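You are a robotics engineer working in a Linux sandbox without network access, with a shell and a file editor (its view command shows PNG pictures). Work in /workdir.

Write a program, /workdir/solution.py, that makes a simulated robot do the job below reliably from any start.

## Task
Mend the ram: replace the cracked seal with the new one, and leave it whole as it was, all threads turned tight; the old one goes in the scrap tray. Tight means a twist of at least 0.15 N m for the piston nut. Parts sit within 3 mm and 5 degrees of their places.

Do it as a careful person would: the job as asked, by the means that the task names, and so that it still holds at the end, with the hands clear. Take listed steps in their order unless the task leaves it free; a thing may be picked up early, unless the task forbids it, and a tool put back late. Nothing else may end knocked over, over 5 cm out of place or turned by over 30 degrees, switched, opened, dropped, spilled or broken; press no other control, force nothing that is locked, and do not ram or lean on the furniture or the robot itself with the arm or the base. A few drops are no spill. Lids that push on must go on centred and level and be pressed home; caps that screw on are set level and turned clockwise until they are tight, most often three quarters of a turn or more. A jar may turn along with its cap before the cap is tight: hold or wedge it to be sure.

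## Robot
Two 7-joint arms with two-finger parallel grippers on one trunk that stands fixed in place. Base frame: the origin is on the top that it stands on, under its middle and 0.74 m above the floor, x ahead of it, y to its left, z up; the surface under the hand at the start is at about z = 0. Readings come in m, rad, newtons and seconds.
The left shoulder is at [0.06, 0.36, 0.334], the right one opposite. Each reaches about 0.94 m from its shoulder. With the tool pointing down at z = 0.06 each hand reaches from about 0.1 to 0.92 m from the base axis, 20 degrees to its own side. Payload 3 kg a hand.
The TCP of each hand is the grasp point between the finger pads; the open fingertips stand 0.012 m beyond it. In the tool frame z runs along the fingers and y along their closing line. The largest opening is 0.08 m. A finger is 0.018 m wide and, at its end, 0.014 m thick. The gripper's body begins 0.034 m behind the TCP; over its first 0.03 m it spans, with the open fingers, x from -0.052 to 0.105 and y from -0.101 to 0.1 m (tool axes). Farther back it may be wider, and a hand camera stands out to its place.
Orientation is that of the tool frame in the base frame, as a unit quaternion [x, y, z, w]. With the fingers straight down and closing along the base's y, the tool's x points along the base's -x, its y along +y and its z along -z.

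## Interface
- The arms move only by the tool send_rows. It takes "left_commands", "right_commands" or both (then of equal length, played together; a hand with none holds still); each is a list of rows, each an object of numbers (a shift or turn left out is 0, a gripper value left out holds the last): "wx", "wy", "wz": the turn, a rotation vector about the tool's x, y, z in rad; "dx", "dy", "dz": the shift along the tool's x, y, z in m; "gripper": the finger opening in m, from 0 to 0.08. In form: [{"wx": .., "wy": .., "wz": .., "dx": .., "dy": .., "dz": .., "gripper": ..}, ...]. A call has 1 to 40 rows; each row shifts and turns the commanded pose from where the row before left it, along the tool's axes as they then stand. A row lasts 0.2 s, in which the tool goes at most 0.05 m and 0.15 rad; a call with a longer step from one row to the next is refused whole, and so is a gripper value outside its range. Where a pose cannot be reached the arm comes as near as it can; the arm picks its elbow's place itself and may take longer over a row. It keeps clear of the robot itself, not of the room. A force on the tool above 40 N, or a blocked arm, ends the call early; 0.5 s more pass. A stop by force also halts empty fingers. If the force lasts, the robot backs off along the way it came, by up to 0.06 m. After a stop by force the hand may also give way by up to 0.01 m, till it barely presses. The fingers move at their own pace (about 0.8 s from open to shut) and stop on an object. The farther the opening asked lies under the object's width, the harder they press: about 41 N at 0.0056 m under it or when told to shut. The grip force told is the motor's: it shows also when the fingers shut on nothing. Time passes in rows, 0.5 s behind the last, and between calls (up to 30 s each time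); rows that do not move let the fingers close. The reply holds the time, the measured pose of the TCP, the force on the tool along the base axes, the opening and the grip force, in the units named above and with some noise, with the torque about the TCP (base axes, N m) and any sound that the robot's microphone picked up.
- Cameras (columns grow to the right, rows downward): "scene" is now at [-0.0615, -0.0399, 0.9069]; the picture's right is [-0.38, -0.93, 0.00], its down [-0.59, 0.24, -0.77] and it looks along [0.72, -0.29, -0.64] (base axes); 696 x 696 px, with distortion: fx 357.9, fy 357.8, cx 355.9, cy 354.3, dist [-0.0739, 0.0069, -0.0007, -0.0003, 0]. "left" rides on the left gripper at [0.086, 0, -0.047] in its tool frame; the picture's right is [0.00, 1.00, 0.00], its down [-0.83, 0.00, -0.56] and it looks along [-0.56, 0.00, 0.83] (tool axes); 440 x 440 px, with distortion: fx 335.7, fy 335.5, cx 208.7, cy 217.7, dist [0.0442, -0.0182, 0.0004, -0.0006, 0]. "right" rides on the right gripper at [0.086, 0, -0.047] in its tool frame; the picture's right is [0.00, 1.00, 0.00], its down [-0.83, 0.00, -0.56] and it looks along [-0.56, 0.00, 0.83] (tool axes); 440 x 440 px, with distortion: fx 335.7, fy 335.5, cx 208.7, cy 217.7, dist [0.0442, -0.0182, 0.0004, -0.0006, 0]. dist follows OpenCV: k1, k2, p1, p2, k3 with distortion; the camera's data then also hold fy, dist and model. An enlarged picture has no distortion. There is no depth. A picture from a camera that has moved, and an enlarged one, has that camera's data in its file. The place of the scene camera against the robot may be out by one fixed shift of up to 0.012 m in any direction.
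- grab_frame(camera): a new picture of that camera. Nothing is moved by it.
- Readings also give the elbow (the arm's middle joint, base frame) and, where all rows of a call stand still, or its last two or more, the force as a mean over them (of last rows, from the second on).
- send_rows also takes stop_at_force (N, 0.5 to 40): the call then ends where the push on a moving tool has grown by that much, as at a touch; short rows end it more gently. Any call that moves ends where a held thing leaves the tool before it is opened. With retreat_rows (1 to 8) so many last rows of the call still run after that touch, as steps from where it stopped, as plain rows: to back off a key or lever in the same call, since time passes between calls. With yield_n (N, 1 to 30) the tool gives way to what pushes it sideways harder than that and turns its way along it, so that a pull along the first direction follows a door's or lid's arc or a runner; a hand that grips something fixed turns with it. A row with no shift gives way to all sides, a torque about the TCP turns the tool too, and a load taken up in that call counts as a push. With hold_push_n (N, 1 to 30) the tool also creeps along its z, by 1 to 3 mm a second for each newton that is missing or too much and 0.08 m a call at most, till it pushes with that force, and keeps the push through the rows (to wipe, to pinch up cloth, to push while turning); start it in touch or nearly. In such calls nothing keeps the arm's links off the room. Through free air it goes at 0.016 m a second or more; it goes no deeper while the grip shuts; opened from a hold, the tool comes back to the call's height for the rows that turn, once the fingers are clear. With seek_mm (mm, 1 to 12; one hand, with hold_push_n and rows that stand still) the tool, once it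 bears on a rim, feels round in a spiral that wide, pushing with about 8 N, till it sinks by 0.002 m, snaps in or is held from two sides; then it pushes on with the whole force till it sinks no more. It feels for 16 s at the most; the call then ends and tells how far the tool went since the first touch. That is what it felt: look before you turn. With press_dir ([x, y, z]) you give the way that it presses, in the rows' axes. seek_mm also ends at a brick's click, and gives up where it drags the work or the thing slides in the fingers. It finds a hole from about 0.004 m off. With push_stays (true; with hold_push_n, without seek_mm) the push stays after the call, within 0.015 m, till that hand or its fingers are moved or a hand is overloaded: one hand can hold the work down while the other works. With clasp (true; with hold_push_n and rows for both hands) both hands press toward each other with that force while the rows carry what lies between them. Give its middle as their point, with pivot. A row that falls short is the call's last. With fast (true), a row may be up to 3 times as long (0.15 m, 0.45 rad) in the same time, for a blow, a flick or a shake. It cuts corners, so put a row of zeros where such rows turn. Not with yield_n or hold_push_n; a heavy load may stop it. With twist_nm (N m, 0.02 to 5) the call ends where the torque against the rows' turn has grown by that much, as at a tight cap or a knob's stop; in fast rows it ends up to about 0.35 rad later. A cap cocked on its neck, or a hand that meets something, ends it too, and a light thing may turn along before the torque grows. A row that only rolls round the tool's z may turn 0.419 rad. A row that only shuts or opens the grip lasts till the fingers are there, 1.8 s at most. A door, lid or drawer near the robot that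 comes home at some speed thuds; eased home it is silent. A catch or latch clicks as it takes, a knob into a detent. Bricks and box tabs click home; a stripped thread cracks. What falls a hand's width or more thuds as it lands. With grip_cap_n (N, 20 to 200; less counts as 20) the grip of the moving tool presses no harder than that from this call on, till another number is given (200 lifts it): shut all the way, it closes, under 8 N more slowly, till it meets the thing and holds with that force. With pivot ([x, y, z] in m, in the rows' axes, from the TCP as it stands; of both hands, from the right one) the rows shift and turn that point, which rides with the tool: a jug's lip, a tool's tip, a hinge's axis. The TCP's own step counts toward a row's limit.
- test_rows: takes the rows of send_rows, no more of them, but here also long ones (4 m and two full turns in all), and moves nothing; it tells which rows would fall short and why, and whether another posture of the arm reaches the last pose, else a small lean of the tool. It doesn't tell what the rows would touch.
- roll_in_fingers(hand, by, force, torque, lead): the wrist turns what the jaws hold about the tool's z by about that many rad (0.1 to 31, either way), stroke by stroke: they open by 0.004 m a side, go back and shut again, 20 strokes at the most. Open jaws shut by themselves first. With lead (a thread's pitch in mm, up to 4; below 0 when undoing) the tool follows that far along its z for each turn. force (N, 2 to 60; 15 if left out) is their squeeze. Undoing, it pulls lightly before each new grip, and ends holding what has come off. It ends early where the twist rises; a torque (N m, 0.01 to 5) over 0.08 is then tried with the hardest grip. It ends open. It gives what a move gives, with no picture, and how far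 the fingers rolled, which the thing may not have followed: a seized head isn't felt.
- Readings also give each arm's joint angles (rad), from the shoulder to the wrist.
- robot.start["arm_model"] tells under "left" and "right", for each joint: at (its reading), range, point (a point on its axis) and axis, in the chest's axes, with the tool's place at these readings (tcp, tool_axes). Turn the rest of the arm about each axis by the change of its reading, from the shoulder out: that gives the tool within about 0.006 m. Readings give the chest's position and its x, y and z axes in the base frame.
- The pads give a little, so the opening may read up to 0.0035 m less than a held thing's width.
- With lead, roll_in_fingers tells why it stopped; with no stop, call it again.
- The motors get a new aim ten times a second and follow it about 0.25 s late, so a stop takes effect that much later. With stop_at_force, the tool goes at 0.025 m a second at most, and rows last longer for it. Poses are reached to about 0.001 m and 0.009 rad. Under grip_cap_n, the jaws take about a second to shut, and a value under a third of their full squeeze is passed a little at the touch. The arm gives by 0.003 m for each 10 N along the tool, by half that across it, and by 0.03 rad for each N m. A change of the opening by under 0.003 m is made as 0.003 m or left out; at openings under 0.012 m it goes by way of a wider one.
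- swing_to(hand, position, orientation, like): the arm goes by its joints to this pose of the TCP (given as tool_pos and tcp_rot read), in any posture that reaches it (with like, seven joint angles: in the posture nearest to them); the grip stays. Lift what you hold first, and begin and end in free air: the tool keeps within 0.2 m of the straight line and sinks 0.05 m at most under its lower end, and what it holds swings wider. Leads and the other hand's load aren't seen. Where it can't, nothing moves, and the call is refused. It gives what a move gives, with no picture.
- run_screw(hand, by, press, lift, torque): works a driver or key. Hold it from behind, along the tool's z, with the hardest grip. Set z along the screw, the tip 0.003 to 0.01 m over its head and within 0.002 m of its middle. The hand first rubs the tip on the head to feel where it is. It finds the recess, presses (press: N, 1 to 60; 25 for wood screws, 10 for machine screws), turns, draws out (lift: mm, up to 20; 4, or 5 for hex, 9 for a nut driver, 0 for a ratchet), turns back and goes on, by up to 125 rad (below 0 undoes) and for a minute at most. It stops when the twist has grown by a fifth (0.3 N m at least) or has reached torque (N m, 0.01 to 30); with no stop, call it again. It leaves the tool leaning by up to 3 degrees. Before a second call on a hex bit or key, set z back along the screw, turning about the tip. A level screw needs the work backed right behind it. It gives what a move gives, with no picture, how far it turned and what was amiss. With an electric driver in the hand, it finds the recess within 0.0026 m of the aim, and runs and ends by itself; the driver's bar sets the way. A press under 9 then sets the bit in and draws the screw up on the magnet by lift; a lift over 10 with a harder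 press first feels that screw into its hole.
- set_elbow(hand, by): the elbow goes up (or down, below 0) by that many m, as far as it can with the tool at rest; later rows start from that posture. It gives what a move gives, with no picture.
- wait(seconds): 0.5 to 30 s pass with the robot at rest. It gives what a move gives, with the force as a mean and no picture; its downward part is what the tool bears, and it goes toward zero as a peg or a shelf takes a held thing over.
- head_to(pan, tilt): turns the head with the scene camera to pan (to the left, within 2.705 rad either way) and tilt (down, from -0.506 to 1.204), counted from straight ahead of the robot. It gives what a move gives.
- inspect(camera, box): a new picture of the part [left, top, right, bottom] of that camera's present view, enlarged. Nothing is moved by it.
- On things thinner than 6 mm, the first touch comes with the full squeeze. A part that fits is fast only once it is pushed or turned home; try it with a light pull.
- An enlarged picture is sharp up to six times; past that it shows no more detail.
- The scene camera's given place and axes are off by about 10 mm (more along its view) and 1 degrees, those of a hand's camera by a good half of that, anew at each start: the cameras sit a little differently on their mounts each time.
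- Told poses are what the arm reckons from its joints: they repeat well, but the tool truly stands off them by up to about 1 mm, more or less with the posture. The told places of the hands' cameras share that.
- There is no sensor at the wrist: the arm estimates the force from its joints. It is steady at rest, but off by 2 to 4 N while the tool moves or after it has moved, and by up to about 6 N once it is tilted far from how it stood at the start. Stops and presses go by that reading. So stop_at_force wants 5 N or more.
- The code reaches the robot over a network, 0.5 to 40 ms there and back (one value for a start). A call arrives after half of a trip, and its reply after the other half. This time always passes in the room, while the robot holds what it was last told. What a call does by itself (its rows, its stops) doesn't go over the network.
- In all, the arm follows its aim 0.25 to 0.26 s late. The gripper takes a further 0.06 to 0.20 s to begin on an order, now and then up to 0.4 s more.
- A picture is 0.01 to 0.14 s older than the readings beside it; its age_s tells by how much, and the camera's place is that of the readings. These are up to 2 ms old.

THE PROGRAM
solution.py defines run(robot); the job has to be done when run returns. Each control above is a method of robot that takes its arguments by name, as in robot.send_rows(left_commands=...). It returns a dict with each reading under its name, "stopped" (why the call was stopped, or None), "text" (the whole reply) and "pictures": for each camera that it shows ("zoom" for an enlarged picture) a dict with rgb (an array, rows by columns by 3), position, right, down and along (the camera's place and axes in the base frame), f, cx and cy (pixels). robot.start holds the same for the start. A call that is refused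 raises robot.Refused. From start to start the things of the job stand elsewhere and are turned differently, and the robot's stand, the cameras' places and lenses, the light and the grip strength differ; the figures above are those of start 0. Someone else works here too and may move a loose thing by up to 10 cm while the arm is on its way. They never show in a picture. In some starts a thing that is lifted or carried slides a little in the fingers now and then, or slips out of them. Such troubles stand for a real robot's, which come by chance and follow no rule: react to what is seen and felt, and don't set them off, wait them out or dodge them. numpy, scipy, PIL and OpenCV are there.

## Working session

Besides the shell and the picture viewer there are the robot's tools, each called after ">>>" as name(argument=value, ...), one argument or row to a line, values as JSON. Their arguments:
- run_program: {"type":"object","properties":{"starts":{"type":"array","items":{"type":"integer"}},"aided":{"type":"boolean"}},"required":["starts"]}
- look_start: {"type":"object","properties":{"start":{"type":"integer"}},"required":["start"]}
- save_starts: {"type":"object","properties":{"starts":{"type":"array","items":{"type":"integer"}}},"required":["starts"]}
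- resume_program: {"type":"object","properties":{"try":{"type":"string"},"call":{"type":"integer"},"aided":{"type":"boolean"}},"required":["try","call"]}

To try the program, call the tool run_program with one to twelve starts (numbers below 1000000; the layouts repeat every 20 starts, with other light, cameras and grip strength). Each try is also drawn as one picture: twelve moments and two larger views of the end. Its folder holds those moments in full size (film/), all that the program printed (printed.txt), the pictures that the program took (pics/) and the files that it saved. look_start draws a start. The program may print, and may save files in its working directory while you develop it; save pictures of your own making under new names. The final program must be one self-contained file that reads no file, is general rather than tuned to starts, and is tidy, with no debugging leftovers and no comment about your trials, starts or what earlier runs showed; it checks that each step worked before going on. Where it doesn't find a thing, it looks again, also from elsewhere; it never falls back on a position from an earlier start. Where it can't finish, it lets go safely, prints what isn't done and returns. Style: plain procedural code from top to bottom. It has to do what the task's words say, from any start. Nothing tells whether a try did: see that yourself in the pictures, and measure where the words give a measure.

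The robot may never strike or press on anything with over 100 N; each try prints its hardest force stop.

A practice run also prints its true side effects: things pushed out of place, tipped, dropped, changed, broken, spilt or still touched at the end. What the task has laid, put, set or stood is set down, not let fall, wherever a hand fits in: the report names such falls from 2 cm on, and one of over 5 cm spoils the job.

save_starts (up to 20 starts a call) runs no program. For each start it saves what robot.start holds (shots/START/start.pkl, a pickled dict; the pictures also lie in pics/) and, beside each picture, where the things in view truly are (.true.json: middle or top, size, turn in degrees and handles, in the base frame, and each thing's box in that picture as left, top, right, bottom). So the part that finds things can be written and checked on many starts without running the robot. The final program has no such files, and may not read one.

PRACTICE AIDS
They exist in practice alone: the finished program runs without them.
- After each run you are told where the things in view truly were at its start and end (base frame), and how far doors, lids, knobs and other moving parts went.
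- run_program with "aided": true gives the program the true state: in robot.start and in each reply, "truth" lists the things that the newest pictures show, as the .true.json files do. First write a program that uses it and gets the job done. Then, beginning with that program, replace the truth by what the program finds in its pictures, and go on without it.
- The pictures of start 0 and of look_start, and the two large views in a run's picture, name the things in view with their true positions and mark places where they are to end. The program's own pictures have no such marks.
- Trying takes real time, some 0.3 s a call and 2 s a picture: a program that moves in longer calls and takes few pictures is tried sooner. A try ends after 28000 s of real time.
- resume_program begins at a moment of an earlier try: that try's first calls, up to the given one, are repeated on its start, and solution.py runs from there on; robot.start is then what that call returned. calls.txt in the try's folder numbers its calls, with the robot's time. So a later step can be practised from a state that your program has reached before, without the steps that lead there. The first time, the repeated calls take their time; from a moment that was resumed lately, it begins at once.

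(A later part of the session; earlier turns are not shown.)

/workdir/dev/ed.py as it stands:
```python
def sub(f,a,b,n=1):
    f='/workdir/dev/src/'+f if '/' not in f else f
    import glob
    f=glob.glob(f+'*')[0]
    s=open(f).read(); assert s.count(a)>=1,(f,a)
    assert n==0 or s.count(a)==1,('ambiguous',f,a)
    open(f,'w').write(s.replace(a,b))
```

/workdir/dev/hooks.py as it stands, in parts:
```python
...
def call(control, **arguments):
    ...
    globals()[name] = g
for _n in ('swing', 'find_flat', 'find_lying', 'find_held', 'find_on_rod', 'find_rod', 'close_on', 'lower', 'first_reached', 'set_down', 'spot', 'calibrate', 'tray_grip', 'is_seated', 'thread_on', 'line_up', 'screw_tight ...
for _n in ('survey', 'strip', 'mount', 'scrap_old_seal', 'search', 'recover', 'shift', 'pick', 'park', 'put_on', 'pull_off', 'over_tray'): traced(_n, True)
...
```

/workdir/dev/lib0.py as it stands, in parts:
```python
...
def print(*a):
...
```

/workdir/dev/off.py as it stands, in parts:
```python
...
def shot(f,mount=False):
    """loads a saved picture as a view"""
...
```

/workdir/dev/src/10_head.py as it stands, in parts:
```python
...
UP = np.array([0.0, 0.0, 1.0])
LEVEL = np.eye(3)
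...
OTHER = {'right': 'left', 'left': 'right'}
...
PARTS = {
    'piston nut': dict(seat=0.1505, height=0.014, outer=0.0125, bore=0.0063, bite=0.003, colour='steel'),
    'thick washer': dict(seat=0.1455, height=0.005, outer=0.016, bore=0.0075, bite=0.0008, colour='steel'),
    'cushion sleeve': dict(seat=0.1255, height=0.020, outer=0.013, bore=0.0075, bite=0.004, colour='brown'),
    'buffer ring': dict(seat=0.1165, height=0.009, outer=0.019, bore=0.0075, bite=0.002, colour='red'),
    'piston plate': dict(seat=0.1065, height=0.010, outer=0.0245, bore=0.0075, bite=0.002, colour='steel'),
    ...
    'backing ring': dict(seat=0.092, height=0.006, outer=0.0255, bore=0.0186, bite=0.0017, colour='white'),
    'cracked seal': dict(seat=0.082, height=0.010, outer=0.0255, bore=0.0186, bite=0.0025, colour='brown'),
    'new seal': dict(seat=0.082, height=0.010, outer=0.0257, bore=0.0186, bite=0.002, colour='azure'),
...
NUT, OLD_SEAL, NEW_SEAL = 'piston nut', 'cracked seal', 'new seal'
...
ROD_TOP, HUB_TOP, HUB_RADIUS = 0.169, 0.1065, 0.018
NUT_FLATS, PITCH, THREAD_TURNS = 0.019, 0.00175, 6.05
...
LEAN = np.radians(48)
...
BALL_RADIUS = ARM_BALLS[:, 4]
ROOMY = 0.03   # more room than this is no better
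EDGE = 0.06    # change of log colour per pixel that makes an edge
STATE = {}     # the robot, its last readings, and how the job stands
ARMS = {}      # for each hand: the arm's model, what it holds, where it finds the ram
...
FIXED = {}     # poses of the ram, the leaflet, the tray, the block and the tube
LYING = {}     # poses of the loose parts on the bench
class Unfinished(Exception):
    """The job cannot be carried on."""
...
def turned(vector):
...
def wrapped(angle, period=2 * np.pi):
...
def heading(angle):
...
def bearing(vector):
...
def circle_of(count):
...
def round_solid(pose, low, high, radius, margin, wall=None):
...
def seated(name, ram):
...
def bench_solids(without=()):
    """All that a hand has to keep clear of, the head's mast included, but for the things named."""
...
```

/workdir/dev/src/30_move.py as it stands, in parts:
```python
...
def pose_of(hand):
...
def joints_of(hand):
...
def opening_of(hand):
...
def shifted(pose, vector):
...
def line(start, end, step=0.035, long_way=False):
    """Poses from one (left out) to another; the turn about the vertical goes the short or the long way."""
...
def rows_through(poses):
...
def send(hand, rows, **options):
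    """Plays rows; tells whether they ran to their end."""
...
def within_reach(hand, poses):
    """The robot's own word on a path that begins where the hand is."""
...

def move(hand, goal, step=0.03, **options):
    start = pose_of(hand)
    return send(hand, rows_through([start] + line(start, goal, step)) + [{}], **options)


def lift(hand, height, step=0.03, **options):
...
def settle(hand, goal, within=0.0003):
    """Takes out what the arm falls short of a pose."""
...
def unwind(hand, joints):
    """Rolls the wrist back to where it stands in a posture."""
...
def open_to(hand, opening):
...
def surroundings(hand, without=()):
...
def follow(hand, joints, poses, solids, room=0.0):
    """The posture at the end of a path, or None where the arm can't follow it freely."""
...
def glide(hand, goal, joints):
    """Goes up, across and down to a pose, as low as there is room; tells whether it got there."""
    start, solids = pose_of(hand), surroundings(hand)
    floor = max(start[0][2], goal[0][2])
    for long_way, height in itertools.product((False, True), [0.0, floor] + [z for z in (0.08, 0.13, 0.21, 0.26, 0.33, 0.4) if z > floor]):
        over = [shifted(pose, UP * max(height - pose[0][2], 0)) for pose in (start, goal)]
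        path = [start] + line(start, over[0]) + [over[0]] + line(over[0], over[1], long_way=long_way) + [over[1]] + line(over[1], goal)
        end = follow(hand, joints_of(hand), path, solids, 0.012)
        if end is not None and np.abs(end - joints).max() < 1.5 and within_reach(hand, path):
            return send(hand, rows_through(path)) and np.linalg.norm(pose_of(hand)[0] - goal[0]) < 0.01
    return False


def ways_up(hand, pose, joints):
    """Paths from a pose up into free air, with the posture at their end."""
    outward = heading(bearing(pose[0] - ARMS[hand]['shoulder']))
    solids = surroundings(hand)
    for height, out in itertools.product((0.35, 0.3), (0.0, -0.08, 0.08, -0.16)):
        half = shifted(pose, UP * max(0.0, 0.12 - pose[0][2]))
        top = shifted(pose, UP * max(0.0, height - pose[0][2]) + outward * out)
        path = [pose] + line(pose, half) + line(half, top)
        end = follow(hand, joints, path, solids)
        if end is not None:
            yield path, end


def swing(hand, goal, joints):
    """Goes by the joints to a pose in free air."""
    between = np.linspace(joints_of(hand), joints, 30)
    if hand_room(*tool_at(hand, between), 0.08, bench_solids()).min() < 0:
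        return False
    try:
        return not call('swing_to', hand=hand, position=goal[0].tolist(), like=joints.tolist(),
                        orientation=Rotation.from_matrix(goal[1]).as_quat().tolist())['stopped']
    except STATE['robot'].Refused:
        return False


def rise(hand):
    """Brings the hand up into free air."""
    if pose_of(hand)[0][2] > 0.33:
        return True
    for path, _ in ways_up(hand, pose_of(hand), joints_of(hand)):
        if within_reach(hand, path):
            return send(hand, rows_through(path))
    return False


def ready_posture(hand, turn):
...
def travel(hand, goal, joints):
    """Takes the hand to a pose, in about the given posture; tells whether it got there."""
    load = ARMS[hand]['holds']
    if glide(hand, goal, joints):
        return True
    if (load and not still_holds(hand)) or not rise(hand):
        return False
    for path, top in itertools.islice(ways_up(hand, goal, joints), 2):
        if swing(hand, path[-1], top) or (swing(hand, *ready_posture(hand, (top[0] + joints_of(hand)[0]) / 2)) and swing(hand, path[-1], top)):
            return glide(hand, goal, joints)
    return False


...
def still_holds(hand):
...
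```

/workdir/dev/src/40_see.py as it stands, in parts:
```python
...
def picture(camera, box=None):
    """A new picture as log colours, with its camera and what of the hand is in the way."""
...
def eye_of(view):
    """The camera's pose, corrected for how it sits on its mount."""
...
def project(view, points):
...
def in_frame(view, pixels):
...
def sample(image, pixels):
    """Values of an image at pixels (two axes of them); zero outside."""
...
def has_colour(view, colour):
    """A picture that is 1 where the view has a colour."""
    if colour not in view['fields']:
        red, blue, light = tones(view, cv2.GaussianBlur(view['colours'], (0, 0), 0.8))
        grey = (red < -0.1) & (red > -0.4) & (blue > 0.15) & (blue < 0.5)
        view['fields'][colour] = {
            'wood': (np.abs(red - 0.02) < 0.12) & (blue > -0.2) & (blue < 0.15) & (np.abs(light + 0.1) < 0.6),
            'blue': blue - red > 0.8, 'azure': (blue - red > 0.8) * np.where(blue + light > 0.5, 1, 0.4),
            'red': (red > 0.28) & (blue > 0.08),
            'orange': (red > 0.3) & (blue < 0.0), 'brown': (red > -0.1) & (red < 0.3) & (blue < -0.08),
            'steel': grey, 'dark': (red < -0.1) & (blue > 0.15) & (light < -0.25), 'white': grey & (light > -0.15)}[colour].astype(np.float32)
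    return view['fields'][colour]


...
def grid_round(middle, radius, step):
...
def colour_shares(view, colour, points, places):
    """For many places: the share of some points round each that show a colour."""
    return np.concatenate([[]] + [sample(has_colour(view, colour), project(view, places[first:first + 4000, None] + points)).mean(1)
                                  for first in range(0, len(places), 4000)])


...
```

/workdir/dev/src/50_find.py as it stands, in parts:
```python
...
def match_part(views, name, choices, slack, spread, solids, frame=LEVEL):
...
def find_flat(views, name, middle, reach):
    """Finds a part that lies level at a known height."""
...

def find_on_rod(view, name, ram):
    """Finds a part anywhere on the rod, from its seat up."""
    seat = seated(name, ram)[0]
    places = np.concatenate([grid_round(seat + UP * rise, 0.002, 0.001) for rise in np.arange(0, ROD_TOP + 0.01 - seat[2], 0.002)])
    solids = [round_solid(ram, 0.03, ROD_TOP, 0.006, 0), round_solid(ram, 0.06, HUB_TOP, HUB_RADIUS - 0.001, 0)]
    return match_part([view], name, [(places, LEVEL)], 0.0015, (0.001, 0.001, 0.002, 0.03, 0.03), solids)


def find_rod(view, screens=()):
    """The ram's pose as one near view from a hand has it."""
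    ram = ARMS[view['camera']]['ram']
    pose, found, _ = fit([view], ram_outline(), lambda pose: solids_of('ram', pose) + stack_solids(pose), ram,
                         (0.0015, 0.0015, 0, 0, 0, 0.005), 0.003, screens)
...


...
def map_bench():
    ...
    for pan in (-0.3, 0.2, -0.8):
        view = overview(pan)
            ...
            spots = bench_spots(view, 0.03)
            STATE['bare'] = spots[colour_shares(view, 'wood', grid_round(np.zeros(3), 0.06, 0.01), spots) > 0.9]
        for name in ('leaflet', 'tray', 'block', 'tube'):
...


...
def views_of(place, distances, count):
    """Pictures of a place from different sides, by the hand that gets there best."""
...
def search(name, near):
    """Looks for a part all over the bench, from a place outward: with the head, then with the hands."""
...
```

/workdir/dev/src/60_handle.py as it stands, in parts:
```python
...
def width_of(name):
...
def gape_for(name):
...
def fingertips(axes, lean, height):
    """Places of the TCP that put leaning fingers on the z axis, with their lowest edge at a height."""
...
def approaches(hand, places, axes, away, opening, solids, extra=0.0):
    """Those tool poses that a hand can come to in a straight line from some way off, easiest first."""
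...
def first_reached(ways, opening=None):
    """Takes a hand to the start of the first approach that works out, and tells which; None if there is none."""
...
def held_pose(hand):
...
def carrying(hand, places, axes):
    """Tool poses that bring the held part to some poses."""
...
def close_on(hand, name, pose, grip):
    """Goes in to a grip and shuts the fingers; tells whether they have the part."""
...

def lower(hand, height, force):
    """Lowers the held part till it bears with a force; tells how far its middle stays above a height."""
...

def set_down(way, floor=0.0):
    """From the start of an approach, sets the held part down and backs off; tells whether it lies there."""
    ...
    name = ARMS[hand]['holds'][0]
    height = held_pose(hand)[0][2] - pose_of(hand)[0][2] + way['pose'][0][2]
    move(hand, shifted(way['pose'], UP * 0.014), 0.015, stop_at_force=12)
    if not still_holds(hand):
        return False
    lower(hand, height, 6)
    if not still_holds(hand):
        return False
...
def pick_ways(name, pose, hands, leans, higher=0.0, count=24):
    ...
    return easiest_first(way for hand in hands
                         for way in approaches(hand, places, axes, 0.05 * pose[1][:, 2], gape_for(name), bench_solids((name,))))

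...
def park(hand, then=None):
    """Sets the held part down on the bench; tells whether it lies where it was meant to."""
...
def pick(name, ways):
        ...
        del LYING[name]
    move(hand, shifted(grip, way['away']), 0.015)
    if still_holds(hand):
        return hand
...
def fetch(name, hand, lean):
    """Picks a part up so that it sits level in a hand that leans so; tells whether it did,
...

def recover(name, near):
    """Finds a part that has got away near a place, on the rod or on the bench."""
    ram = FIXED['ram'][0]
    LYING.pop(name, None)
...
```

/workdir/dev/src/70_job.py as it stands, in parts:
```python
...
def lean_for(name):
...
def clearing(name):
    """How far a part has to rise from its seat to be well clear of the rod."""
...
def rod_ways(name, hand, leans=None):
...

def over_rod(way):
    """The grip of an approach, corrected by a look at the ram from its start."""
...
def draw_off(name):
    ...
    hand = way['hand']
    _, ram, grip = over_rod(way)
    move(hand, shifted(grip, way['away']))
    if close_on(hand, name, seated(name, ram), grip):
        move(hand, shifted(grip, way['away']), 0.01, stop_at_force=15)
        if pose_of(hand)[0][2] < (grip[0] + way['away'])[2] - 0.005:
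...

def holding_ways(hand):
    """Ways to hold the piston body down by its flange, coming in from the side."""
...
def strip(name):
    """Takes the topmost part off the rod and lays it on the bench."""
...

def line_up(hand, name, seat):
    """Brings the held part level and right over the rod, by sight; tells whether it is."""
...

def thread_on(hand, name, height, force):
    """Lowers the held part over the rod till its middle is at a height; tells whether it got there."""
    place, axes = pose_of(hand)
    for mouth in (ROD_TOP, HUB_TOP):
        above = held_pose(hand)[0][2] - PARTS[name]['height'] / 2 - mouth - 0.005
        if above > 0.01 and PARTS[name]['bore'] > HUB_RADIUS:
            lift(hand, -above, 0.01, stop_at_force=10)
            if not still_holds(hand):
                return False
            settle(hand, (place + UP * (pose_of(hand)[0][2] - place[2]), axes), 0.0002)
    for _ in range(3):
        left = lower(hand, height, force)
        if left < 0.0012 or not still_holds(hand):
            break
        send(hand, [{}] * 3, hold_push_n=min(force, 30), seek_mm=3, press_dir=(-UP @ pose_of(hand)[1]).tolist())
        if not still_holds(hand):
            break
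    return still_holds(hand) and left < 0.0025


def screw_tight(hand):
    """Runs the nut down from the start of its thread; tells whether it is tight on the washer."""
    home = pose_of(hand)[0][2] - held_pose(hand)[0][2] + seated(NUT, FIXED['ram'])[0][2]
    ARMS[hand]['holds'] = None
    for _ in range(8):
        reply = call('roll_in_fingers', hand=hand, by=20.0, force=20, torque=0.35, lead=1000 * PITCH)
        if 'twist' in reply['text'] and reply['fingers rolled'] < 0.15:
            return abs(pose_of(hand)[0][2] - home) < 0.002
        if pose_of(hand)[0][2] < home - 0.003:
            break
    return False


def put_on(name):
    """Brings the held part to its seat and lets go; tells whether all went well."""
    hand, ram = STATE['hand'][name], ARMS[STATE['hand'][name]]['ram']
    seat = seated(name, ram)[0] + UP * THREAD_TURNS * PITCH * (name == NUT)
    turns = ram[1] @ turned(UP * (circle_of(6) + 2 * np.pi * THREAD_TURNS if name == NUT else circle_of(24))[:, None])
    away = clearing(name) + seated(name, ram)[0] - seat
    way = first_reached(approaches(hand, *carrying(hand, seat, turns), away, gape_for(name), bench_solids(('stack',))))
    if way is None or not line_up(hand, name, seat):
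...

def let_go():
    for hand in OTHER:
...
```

```bash
cd /workdir && paste /tmp/021_start*.t | cut -c1-220
```

```text
 grip az-89.8 op0.0184 g40.8 T-0.31+-0.00 y 0.0 plate 0.0	 grip az60.0 op0.0185 g33.7 T0.04+-0.01 y -90.0 plate -90.0	 grip az-60.1 op0.0186 g29.0 T-0.09+-0.00 y -90.0 plate -90.0
 loose az-61.2 op0.0184 g41.3 T0.08+-0.00 y 29.0 plate 0.0	 loose az88.5 op0.0185 g34.6 T0.09+-0.01 y -62.0 plate -90.0	 loose az-31.1 op0.0186 g28.8 T-0.08+-0.00 y -61.0 plate -90.0
 do az-66.1 op0.0184 g40.3 T-0.29+-0.01 y 24.0 plate 0.0	 do az83.7 op0.0185 g33.6 T0.03+-0.01 y -66.0 plate -90.0	 do az-36.4 op0.0186 g28.9 T-0.08+-0.00 y -66.0 plate -90.0
 do az-71.4 op0.0182 g40.4 T-0.21+-0.01 y 18.0 plate 0.0	 do az78.4 op0.0185 g33.5 T0.08+-0.00 y -72.0 plate -90.0	 do az-41.7 op0.0186 g28.7 T0.03+-0.00 y -72.0 plate -90.0
 do az-76.4 op0.0182 g41.2 T0.04+-0.01 y 13.0 plate 0.0	 do az73.3 op0.0185 g33.6 T-0.00+-0.01 y -77.0 plate -90.0	 do az-46.7 op0.0186 g28.5 T0.05+-0.00 y -77.0 plate -90.0
 do az-81.7 op0.0182 g41.2 T0.02+-0.01 y 8.0 plate 0.0	 do az68.2 op0.0185 g33.6 T0.20+-0.01 y -82.0 plate -90.0	 do az-51.8 op0.0186 g29.2 T0.13+-0.01 y -82.0 plate -90.0
 do az-86.7 op0.0182 g40.5 T0.08+-0.00 y 3.0 plate 0.0	 do az63.0 op0.0185 g34.1 T0.14+-0.01 y -87.0 plate -90.0	 do az-57.2 op0.0186 g29.2 T-0.08+-0.01 y -87.0 plate -90.0
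 do az-92.1 op0.0182 g41.1 T-0.16+-0.02 y -2.0 plate 0.0	 do az57.9 op0.0185 g34.0 T0.10+-0.01 y -92.0 plate -90.0	 do az-62.3 op0.0186 g29.3 T0.03+-0.02 y -92.0 plate -90.0
 do az-97.1 op0.0182 g41.2 T-0.33+-0.02 y -7.0 plate 0.0	 do az52.6 op0.0185 g34.1 T0.14+-0.02 y -97.0 plate -90.0	 do az-67.6 op0.0186 g28.9 T0.21+-0.03 y -97.0 plate -90.0
 do az-102.2 op0.0184 g41.4 T-0.14+-0.06 y -12.0 plate 0.0	 do az47.8 op0.0185 g34.4 T0.19+-0.02 y -101.0 plate -90.0	 do az-72.6 op0.0186 g29.0 T0.14+-0.01 y -102.0 plate -90.0
 do az-107.2 op0.0184 g41.1 T-0.19+-0.09 y -16.0 plate -1.0	 do az42.6 op0.0185 g33.6 T0.18+-0.04 y -106.0 plate -91.0	 do az-77.7 op0.0186 g29.3 T0.26+-0.04 y -106.0 plate -91.0
 do az-112.3 op0.0184 g41.0 T-0.04+-0.09 y -21.0 plate -1.0	 do az37.7 op0.0185 g33.7 T0.30+-0.04 y -110.0 plate -91.0	 do az-82.6 op0.0189 g28.8 T0.34+-0.04 y -108.0 plate -91.0
 do az-117.3 op0.0187 g41.6 T0.01+-0.07 y -24.0 plate -1.0	 do az32.6 op0.0192 g34.1 T0.32+-0.05 y -112.0 plate -91.0	 do az-88.1 op0.0195 g29.1 T0.25+-0.05 y -109.0 plate -91.0
 do az-122.5 op0.0192 g41.3 T0.18+-0.09 y -26.0 plate -2.0	 do az27.1 op0.0196 g34.3 T0.25+-0.05 y -113.0 plate -91.0	 do az-93.0 op0.0201 g28.8 T0.15+-0.05 y -110.0 plate -91.0
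 do az-127.6 op0.0198 g40.6 T0.01+-0.09 y -27.0 plate -2.0	 do az22.0 op0.0203 g33.6 T0.26+-0.05 y -114.0 plate -91.0	 open az-93.5 op0.0301 g0.0 T0.00+-0.00 y -110.0 plate -91.0
 open az-128.0 op0.0298 g0.0 T-0.28+-0.01 y -27.0 plate -2.0	 open az22.1 op0.0301 g0.0 T0.04+-0.00 y -114.0 plate -91.0	
```

```bash
cd /workdir && python - <<'E'
exec(open('/workdir/dev/ed.py').read())
# colours
sub('10',"bite=0.0025, colour='brown'),","bite=0.0025, colour='tan'),")
sub('40',"""'brown': (red > -0.1) & (red < 0.3) & (blue < -0.08),
""","""'brown': (red > -0.1) & (red < 0.3) & (blue < -0.08),
            'tan': (np.abs(red - 0.02) < 0.07) & (blue < -0.04) & (blue > -0.2) & (light > -0.6),
""")
sub('40',"""    \"\"\"For many places: the share of some points round each that show a colour.\"\"\"
    return np.concatenate([[]] + [sample(has_colour(view, colour), project(view, places[first:first + 4000, None] + points)).mean(1)
                                  for first in range(0, len(places), 4000)])
""","""    \"\"\"For many places: the share of some points round each that show a colour; a few may be out of the frame.\"\"\"
    shares = [[]]
    for first in range(0, len(places), 4000):
        pixels = project(view, places[first:first + 4000, None] + points)
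        inside = in_frame(view, pixels)
        shares.append((sample(has_colour(view, colour), pixels) * inside).mean(1) / np.maximum(inside.mean(1), 0.65))
    return np.concatenate(shares)
""")
sub('50',"colour_shares(view, 'wood', grid_round(np.zeros(3), 0.06, 0.01), spots) > 0.9]","colour_shares(view, 'wood', grid_round(np.zeros(3), 0.06, 0.01), spots) > 0.9]")
# ways up
s=open('dev/src/30_move.py').read()
a=s.index('def ways_up('); b=s.index('def swing(')
s=s[:a]+'''def ways_up(hand, pose, joints):
    """Paths from a pose up into free air, with the posture at their end; the most direct ones first."""
    outward, solids = bearing(pose[0] - ARMS[hand]['shoulder']), surroundings(hand)
    asides = [np.zeros(3)] + [far * heading(outward + turn) for far in (0.1, 0.2) for turn in (np.pi, 0, 0.7, -0.7, 1.4, -1.4)]
    for aside, low, high in itertools.product(asides, (0.12, 0.0), (0.35, 0.3)):
        half = shifted(pose, UP * max(0.0, low - pose[0][2]))
        top = shifted(pose, UP * max(0.0, high - pose[0][2]) + aside)
        path = [pose] + line(pose, half) + line(half, top)
        end = follow(hand, joints, path, solids)
        if end is not None:
            yield path, end


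'''+s[b:]
open('dev/src/30_move.py','w').write(s)
sub('30',"""    for path, _ in ways_up(hand, pose_of(hand), joints_of(hand)):""","""    for path, _ in itertools.islice(ways_up(hand, pose_of(hand), joints_of(hand)), 12):""")
sub('30',"""    for path, top in itertools.islice(ways_up(hand, goal, joints), 2):
        if swing(hand, path[-1], top) or (swing(hand, *ready_posture(hand, (top[0] + joints_of(hand)[0]) / 2)) and swing(hand, path[-1], top)):
            return glide(hand, goal, joints)
    return False
""","""    for path, top in itertools.islice(ways_up(hand, goal, joints), 3):
        if swing(hand, path[-1], top) or (swing(hand, *ready_posture(hand, (top[0] + joints_of(hand)[0]) / 2)) and swing(hand, path[-1], top)):
            path = [pose_of(hand), *path[::-1]]
            if follow(hand, joints_of(hand), path, surroundings(hand)) is not None and within_reach(hand, path):
                return run_along(hand, path)
        if load and not still_holds(hand):
            break
    return False
""")
sub('30',"""            return send(hand, rows_through(path)) and np.linalg.norm(pose_of(hand)[0] - goal[0]) < 0.01
""","""            return run_along(hand, path)
""")
sub('30',"""            return send(hand, rows_through(path))
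    return False


def ready""","""            return run_along(hand, path)
    return False


def ready""")
sub('30',"""def move(hand, goal, step=0.03, **options):""","""def run_along(hand, poses):
    return send(hand, rows_through(poses)) and np.linalg.norm(pose_of(hand)[0] - poses[-1][0]) < 0.01


def move(hand, goal, step=0.03, **options):""")
# lowering, picking
s=open('dev/src/60_handle.py').read()
a=s.index('def lower('); b=s.index('def set_down(')
s=s[:a]+'''def bear_down(hand, way, force):
    """Lowers the hand by a way, and so far past that it bears there with about a force; tells how much it falls short."""
    goal = pose_of(hand)[0][2] - way
    for _ in range(3):
        before = pose_of(hand)[0][2]
        free = lift(hand, goal - before - GIVE * force, 0.002, stop_at_force=force + 5)
        if free or pose_of(hand)[0][2] < goal + 0.001 or before - pose_of(hand)[0][2] < 0.0007:
            break
    return pose_of(hand)[0][2] - goal


'''+s[b:]
open('dev/src/60_handle.py','w').write(s)
sub('10',"ROOMY = 0.03 ","GIVE = 0.0003  # how far the arm gives for each newton\nROOMY = 0.03 ")
sub('60',"""    height = held_pose(hand)[0][2] - pose_of(hand)[0][2] + way['pose'][0][2]
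""","")
sub('60',"    lower(hand, height, 6)\n","    bear_down(hand, pose_of(hand)[0][2] - way['pose'][0][2], 5)\n")
sub('60',"approaches(hand, places, axes, 0.05 * pose[1][:, 2], gape_for(name)","approaches(hand, places, axes, 0.05 * UP, gape_for(name)")
s=open('dev/src/60_handle.py').read()
s=s[:s.index('\n\ndef recover(')]
open('dev/src/60_handle.py','w').write(s)

s=open('dev/src/70_job.py').read()
a=s.index('def over_rod('); b=s.index('def holding_ways(')
s=s[:a]+'''def over_rod(name):
    """Takes the open hand over a part on the rod; tells the approach, a view from there and the ram's pose in that."""
    hand = STATE['hand'][name]
    middle = (ARMS[hand]['low'][6] + ARMS[hand]['high'][6]) / 2
    ways = sorted(rod_ways(name, hand), key=lambda way: way['cost'] + abs(way['there'][6] - middle) * (name == NUT))
    way = first_reached(ways, gape_for(name))
    if way is None:
        raise Unfinished(f'no way to the {name} is free')
    return way, *aim_at_rod(way)


def aim_at_rod(way):
    """From the start of an approach, looks at the ram and corrects the approach; tells the view and the ram's pose."""
    hand = way['hand']
    view = picture(hand)
    ram = find_rod(view)
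    way['pose'] = shifted(way['pose'], ram[0] - ARMS[hand]['ram'][0])
    move(hand, shifted(way['pose'], way['away']))
    return view, ram


def press_on(hand, name, force):
    """Presses two fingertips on a ring on the rod; tells how far above its seat it is (below zero where it is not there)."""
    axes = pose_of(hand)[1]
    place = ARMS[hand]['ram'][0] + fingertips(axes, LEAN, PARTS[name]['seat'] + PARTS[name]['height'])
    if pose_of(hand)[0][2] < place[2] + 0.005:
        move(hand, (place + UP * 0.005, axes), 0.01)
    open_to(hand, width_of(name) - 0.01)
    settle(hand, (place * (1, 1, 0) + UP * pose_of(hand)[0][2], axes), 0.0005)
    above = bear_down(hand, pose_of(hand)[0][2] - place[2], force)
    move(hand, (place + clearing(name), axes), 0.015)
    return above


def recover(name, near):
    """Finds a part that has got away near a place, on the rod or on the bench."""
    LYING.pop(name, None)
    for hand in OTHER:
        open_to(hand, 0.08)
    if np.linalg.norm((near - FIXED['ram'][0])[:2]) < 0.1:
        way, view, ram = over_rod(name)
        if find_nut(view, ram) is not None if name == NUT else press_on(way['hand'], name, 10) > -0.0018:
            STATE['on rod'].append(name)
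            return
    search(name, near)


def draw_off(name):
    """Lifts a loose ring off the rod."""
    way, _, ram = over_rod(name)
    hand, top = way['hand'], shifted(way['pose'], way['away'])
    if close_on(hand, name, seated(name, ram), way['pose']):
        move(hand, top, 0.01, stop_at_force=15)
        if pose_of(hand)[0][2] < top[0][2] - 0.005:
            if still_holds(hand):
                move(hand, way['pose'], 0.01, stop_at_force=10)
            open_to(hand, gape_for(name))
    move(hand, top, 0.02)
    return hand


def grip_nut():
    """Shuts the fingers on two flats of the nut on the rod; tells the approach, and how far above its seat they have it."""
    way, view, ram = over_rod(NUT)
    seat, nut = seated(NUT, ram), find_nut(view, ram)
    nut = nut or seat
    rise = min(nut[0][2] - seat[0][2], THREAD_TURNS * PITCH) * (nut[0][2] > seat[0][2] + 0.003)
    grip = way['pose'][0] + UP * rise, turned(UP * wrapped(bearing(nut[1][:, 0]) - bearing(ram[1][:, 0]), np.pi / 3)) @ way['pose'][1]
    move(way['hand'], (way['pose'][0] + way['away'], grip[1]))
    for more in (0.0, 0.003, 0.006):
        if close_on(way['hand'], NUT, shifted(seat, UP * (rise + more)), shifted(grip, UP * more)):
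            break
    return way, rise + more


def leave_nut(way):
    """Takes the hand up from the thread and rolls its wrist back."""
    hand = way['hand']
    lift(hand, (way['pose'][0] + way['away'] - pose_of(hand)[0])[2], 0.005, stop_at_force=15)
    unwind(hand, way['before'])


def unscrew(name):
    """Turns the nut off its thread and lifts it."""
    way, _ = grip_nut()
    hand = way['hand']
    for _ in range(6 * still_holds(hand)):
        call('roll_in_fingers', hand=hand, by=-25.0, force=30, torque=1.0, lead=-1000 * PITCH)
        if opening_of(hand) < NUT_FLATS + 0.004 and STATE['readings'][hand + '_grasp_force'] > 8:
            send(hand, [{'gripper': 0.0}])
            break
    else:
        open_to(hand, gape_for(name))
    leave_nut(way)
    return hand


'''+s[b:]
a=s.index('def thread_on('); b=s.index('def let_go(')
s=s[:a]+'''def thread_on(hand, name, height, force):
    """Lowers the held part over the rod till its middle is at a height; tells whether it got there."""
    place, axes = pose_of(hand)
    if PARTS[name]['bore'] > HUB_RADIUS:
        lift(hand, HUB_TOP + 0.005 + PARTS[name]['height'] / 2 - held_pose(hand)[0][2], 0.01, stop_at_force=12)
        settle(hand, (place * (1, 1, 0) + UP * pose_of(hand)[0][2], axes), 0.0002)
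    for _ in range(3):
        if still_holds(hand) and bear_down(hand, held_pose(hand)[0][2] - height, force) < 0.002:
            return still_holds(hand)
        if still_holds(hand):
            send(hand, [{}] * 3, hold_push_n=max(force, 8), seek_mm=3, press_dir=(-UP @ pose_of(hand)[1]).tolist())
    return False


def tighten(hand):
    """Turns the gripped nut on till its flats lever the jaws apart, which takes twice the twist that is asked for."""
    narrowest = opening_of(hand)
    for _ in range(16):
        send(hand, [{'wz': 0.03}] * 3)
        narrowest = min(narrowest, opening_of(hand))
        if opening_of(hand) > narrowest + 0.001:
            return True
    return False


def screw_tight(way):
    """Runs the nut down from the start of its thread; tells whether it is tight on the washer."""
    hand = way['hand']
    for strokes in (3, 1, 1, 1):
        for _ in range(strokes):
            if call('roll_in_fingers', hand=hand, by=14.0, force=20, torque=0.25, lead=1000 * PITCH)['stopped']:
                break
        open_to(hand, gape_for(NUT))
        leave_nut(way)
        way, rise = grip_nut()
        if not still_holds(hand):
            break
        if not rise and tighten(hand):
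            break
    else:
        rise = 1.0
    tight = still_holds(hand) and not rise
    open_to(hand, gape_for(NUT))
    leave_nut(way)
    return tight


def put_on(name):
    """Brings the held part to its seat and lets go; tells whether it sits there."""
    hand, ram = STATE['hand'][name], ARMS[STATE['hand'][name]]['ram']
    seat = seated(name, ram)[0] + UP * THREAD_TURNS * PITCH * (name == NUT)
    turns = ram[1] @ turned(UP * circle_of(6 if name == NUT else 24)[:, None])
    away = clearing(name) + seated(name, ram)[0] - seat
    way = first_reached(approaches(hand, *carrying(hand, seat, turns), away, gape_for(name), bench_solids(('stack',))))
    if way is None or not line_up(hand, name):
        return False
    top, force = pose_of(hand), 30 if name == NEW_SEAL else 5
    if not thread_on(hand, name, seat[2], force):
        if not still_holds(hand):
            open_to(hand, gape_for(name))
        lift(hand, top[0][2] + 0.01 - pose_of(hand)[0][2], 0.01)
        return False
    if name == NUT:
        return screw_tight(way)
    open_to(hand, gape_for(name))
    return abs(press_on(hand, name, max(force, 10))) < 0.0018


def mount(name):
    """Takes a part from the bench to its seat."""
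    hand = STATE['hand'][name]
    for _ in range(6):
        if fetch(name, hand, lean_for(name)):
            if put_on(name):
                STATE['on rod'].append(name)
                return
            if not (still_holds(hand) and park(hand)):
                recover(name, pose_of(hand)[0])
        if name in STATE['on rod']:
            strip(name)
    raise Unfinished(f'the {name} does not go onto its seat')


'''+s[b:]
open('dev/src/70_job.py','w').write(s)
sub('70',"def line_up(hand, name, seat):","def line_up(hand, name):")
sub('70',"""    _, ram, grip = over_rod(way)
    move(hand, shifted(grip, way['away']))
    if move(holder""","""    _, ram = aim_at_rod(way)
    if move(holder""")
sub('70',"close_on(hand, name, seated(name, ram), grip):\n            lift(hand, HUB_TOP","close_on(hand, name, seated(name, ram), way['pose']):\n            lift(hand, HUB_TOP")
sub('70',"    move(hand, shifted(grip, way['away']), 0.015)\n    open_to(holder","    move(hand, shifted(way['pose'], way['away']), 0.015)\n    open_to(holder")
s=open('dev/src/50_find.py').read()
a=s.index('def find_on_rod('); b=s.index('def find_rod(')
s=s[:a]+'''def find_nut(view, ram):
    """The nut's pose on its thread, or None."""
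    seat = seated(NUT, ram)[0]
    places = np.concatenate([grid_round(seat + UP * rise, 0.002, 0.001) for rise in np.arange(0, 0.017, 0.002)])
    quality, pose = match_part([view], NUT, [(places, LEVEL)], 0.0015, (0.001, 0.001, 0.002, 0.03, 0.03),
                               [round_solid(ram, 0.03, ROD_TOP, 0.006, 0)])
    return pose if quality > 0.8 else None


'''+s[b:]
open('dev/src/50_find.py','w').write(s)
s=open('dev/hooks.py').read()
s=s.replace("'find_on_rod', 'find_rod', 'close_on', 'lower',","'find_nut', 'close_on', 'bear_down', 'press_on', 'tighten', 'grip_nut',").replace("'is_seated', ","")
open('dev/hooks.py','w').write(s)
E
cat > dev/t18.py <<'E'
exec(open('/workdir/dev/off.py').read())
def T(v,n):
    c=[t for t in v['truth'] if t['name']==n]; 
    return np.array(max(c,key=lambda t:t['centre'][2])['centre']) if c else None
for f in sorted(glob.glob('runs/019*/s*_set_down.pkl')+glob.glob('runs/019*/s*_pick.pkl')+glob.glob('runs/019_start[06]/s*views_of.pkl')):
    v=shot(f,True); p=T(v,OLD_SEAL)
    if p is None or p[2]>0.02 or not in_frame(v,project(v,p+0.03*heading(circle_of(8)))).all() or np.linalg.norm(eye_of(v)[0]-p)>0.3: continue
    q,pose=find_flat([v],OLD_SEAL,p,0.012); print(f[5:],round(q,2),(pose[0]-p)*1000,'wood share',round(float(has_colour(v,'tan').mean()),2), 'off', round(find_flat([v],OLD_SEAL,p+[0.05,0,0],0.012)[0],2))
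# nut false positives
for f in sorted(glob.glob('runs/019*/s*_over_rod.pkl')):
    v=shot(f,True); p=T(v,NUT)
    if STATE['on rod'][0] not in (NUT,'thick washer'): continue
    ram=ARMS[v['camera']]['ram']; seat = seated(NUT, ram)[0]
    places = np.concatenate([grid_round(seat + UP * rise, 0.002, 0.001) for rise in np.arange(0, 0.017, 0.002)])
    q,pose=match_part([v], NUT, [(places, LEVEL)], 0.0015, (0.001, 0.001, 0.002, 0.03, 0.03),[round_solid(ram, 0.03, ROD_TOP, 0.006, 0)])
    print(f[5:],STATE['on rod'][0],round(q,2),round(pose[0][2],4))
E
python dev/t18.py
```

```text
019_start0/s039_set_down.pkl 0.9 [-0.971  0.52  -0.013] wood share 0.03 off 0.0
019_start0/s058_views_of.pkl 0.94 [-0.563  1.605 -0.004] wood share 0.01 off 0.0
019_start0/s059_views_of.pkl 0.89 [-0.627  0.692 -0.004] wood share 0.02 off 0.0
019_start0/s064_views_of.pkl 0.94 [-0.697  1.529 -0.002] wood share 0.01 off 0.0
019_start0/s065_views_of.pkl 0.91 [-0.872  0.679 -0.01 ] wood share 0.02 off 0.0
019_start1/s052_pick.pkl 0.81 [-0.711  0.693 -0.036] wood share 0.03 off 0.0
019_start1/s054_set_down.pkl 0.89 [-0.025  0.947  0.033] wood share 0.02 off 0.0
019_start2/s042_set_down.pkl 0.89 [-0.71   0.17   0.015] wood share 0.03 off 0.0
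019_start2/s043_pick.pkl 0.84 [ 0.035 -0.396  0.01 ] wood share 0.03 off 0.0
019_start2/s045_set_down.pkl 0.9 [-0.376 -0.523  0.025] wood share 0.02 off 0.0
019_start2/s072_pick.pkl 0.87 [-1.465  0.015  0.05 ] wood share 0.02 off 0.0
019_start4/s041_set_down.pkl 0.92 [ 1.466  0.758 -0.006] wood share 0.09 off 0.2
019_start4/s042_pick.pkl 0.81 [ 0.538  1.038 -0.015] wood share 0.03 off 0.0
019_start4/s044_set_down.pkl 0.87 [0.671 0.674 0.018] wood share 0.02 off 0.0
019_start6/s039_set_down.pkl 0.93 [ 2.107  0.293 -0.001] wood share 0.03 off 0.0
019_start6/s043_views_of.pkl 0.94 [ 1.243  0.541 -0.001] wood share 0.01 off 0.0
019_start6/s044_views_of.pkl 0.93 [ 0.522  0.203 -0.003] wood share 0.01 off 0.0
019_start7/s045_set_down.pkl 0.87 [-0.819 -0.286 -0.001] wood share 0.03 off 0.0
019_start7/s046_pick.pkl 0.84 [-0.39  -0.212 -0.051] wood share 0.03 off 0.0
019_start7/s048_set_down.pkl 0.91 [-0.821 -0.95   0.003] wood share 0.01 off 0.0
019_start0/s024_over_rod.pkl piston nut 0.95 0.1589
019_start0/s026_over_rod.pkl thick washer 0.65 0.1694
019_start1/s036_over_rod.pkl piston nut 0.93 0.1576
019_start1/s038_over_rod.pkl thick washer 0.64 0.1696
019_start2/s027_over_rod.pkl piston nut 0.96 0.1582
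019_start2/s029_over_rod.pkl thick washer 0.67 0.1709
019_start4/s026_over_rod.pkl piston nut 0.92 0.1582
019_start4/s028_over_rod.pkl thick washer 0.66 0.1639
019_start6/s024_over_rod.pkl piston nut 0.92 0.1598
019_start6/s026_over_rod.pkl thick washer 0.69 0.1617
019_start7/s030_over_rod.pkl piston nut 0.94 0.159
019_start7/s032_over_rod.pkl thick washer 0.68 0.169
```

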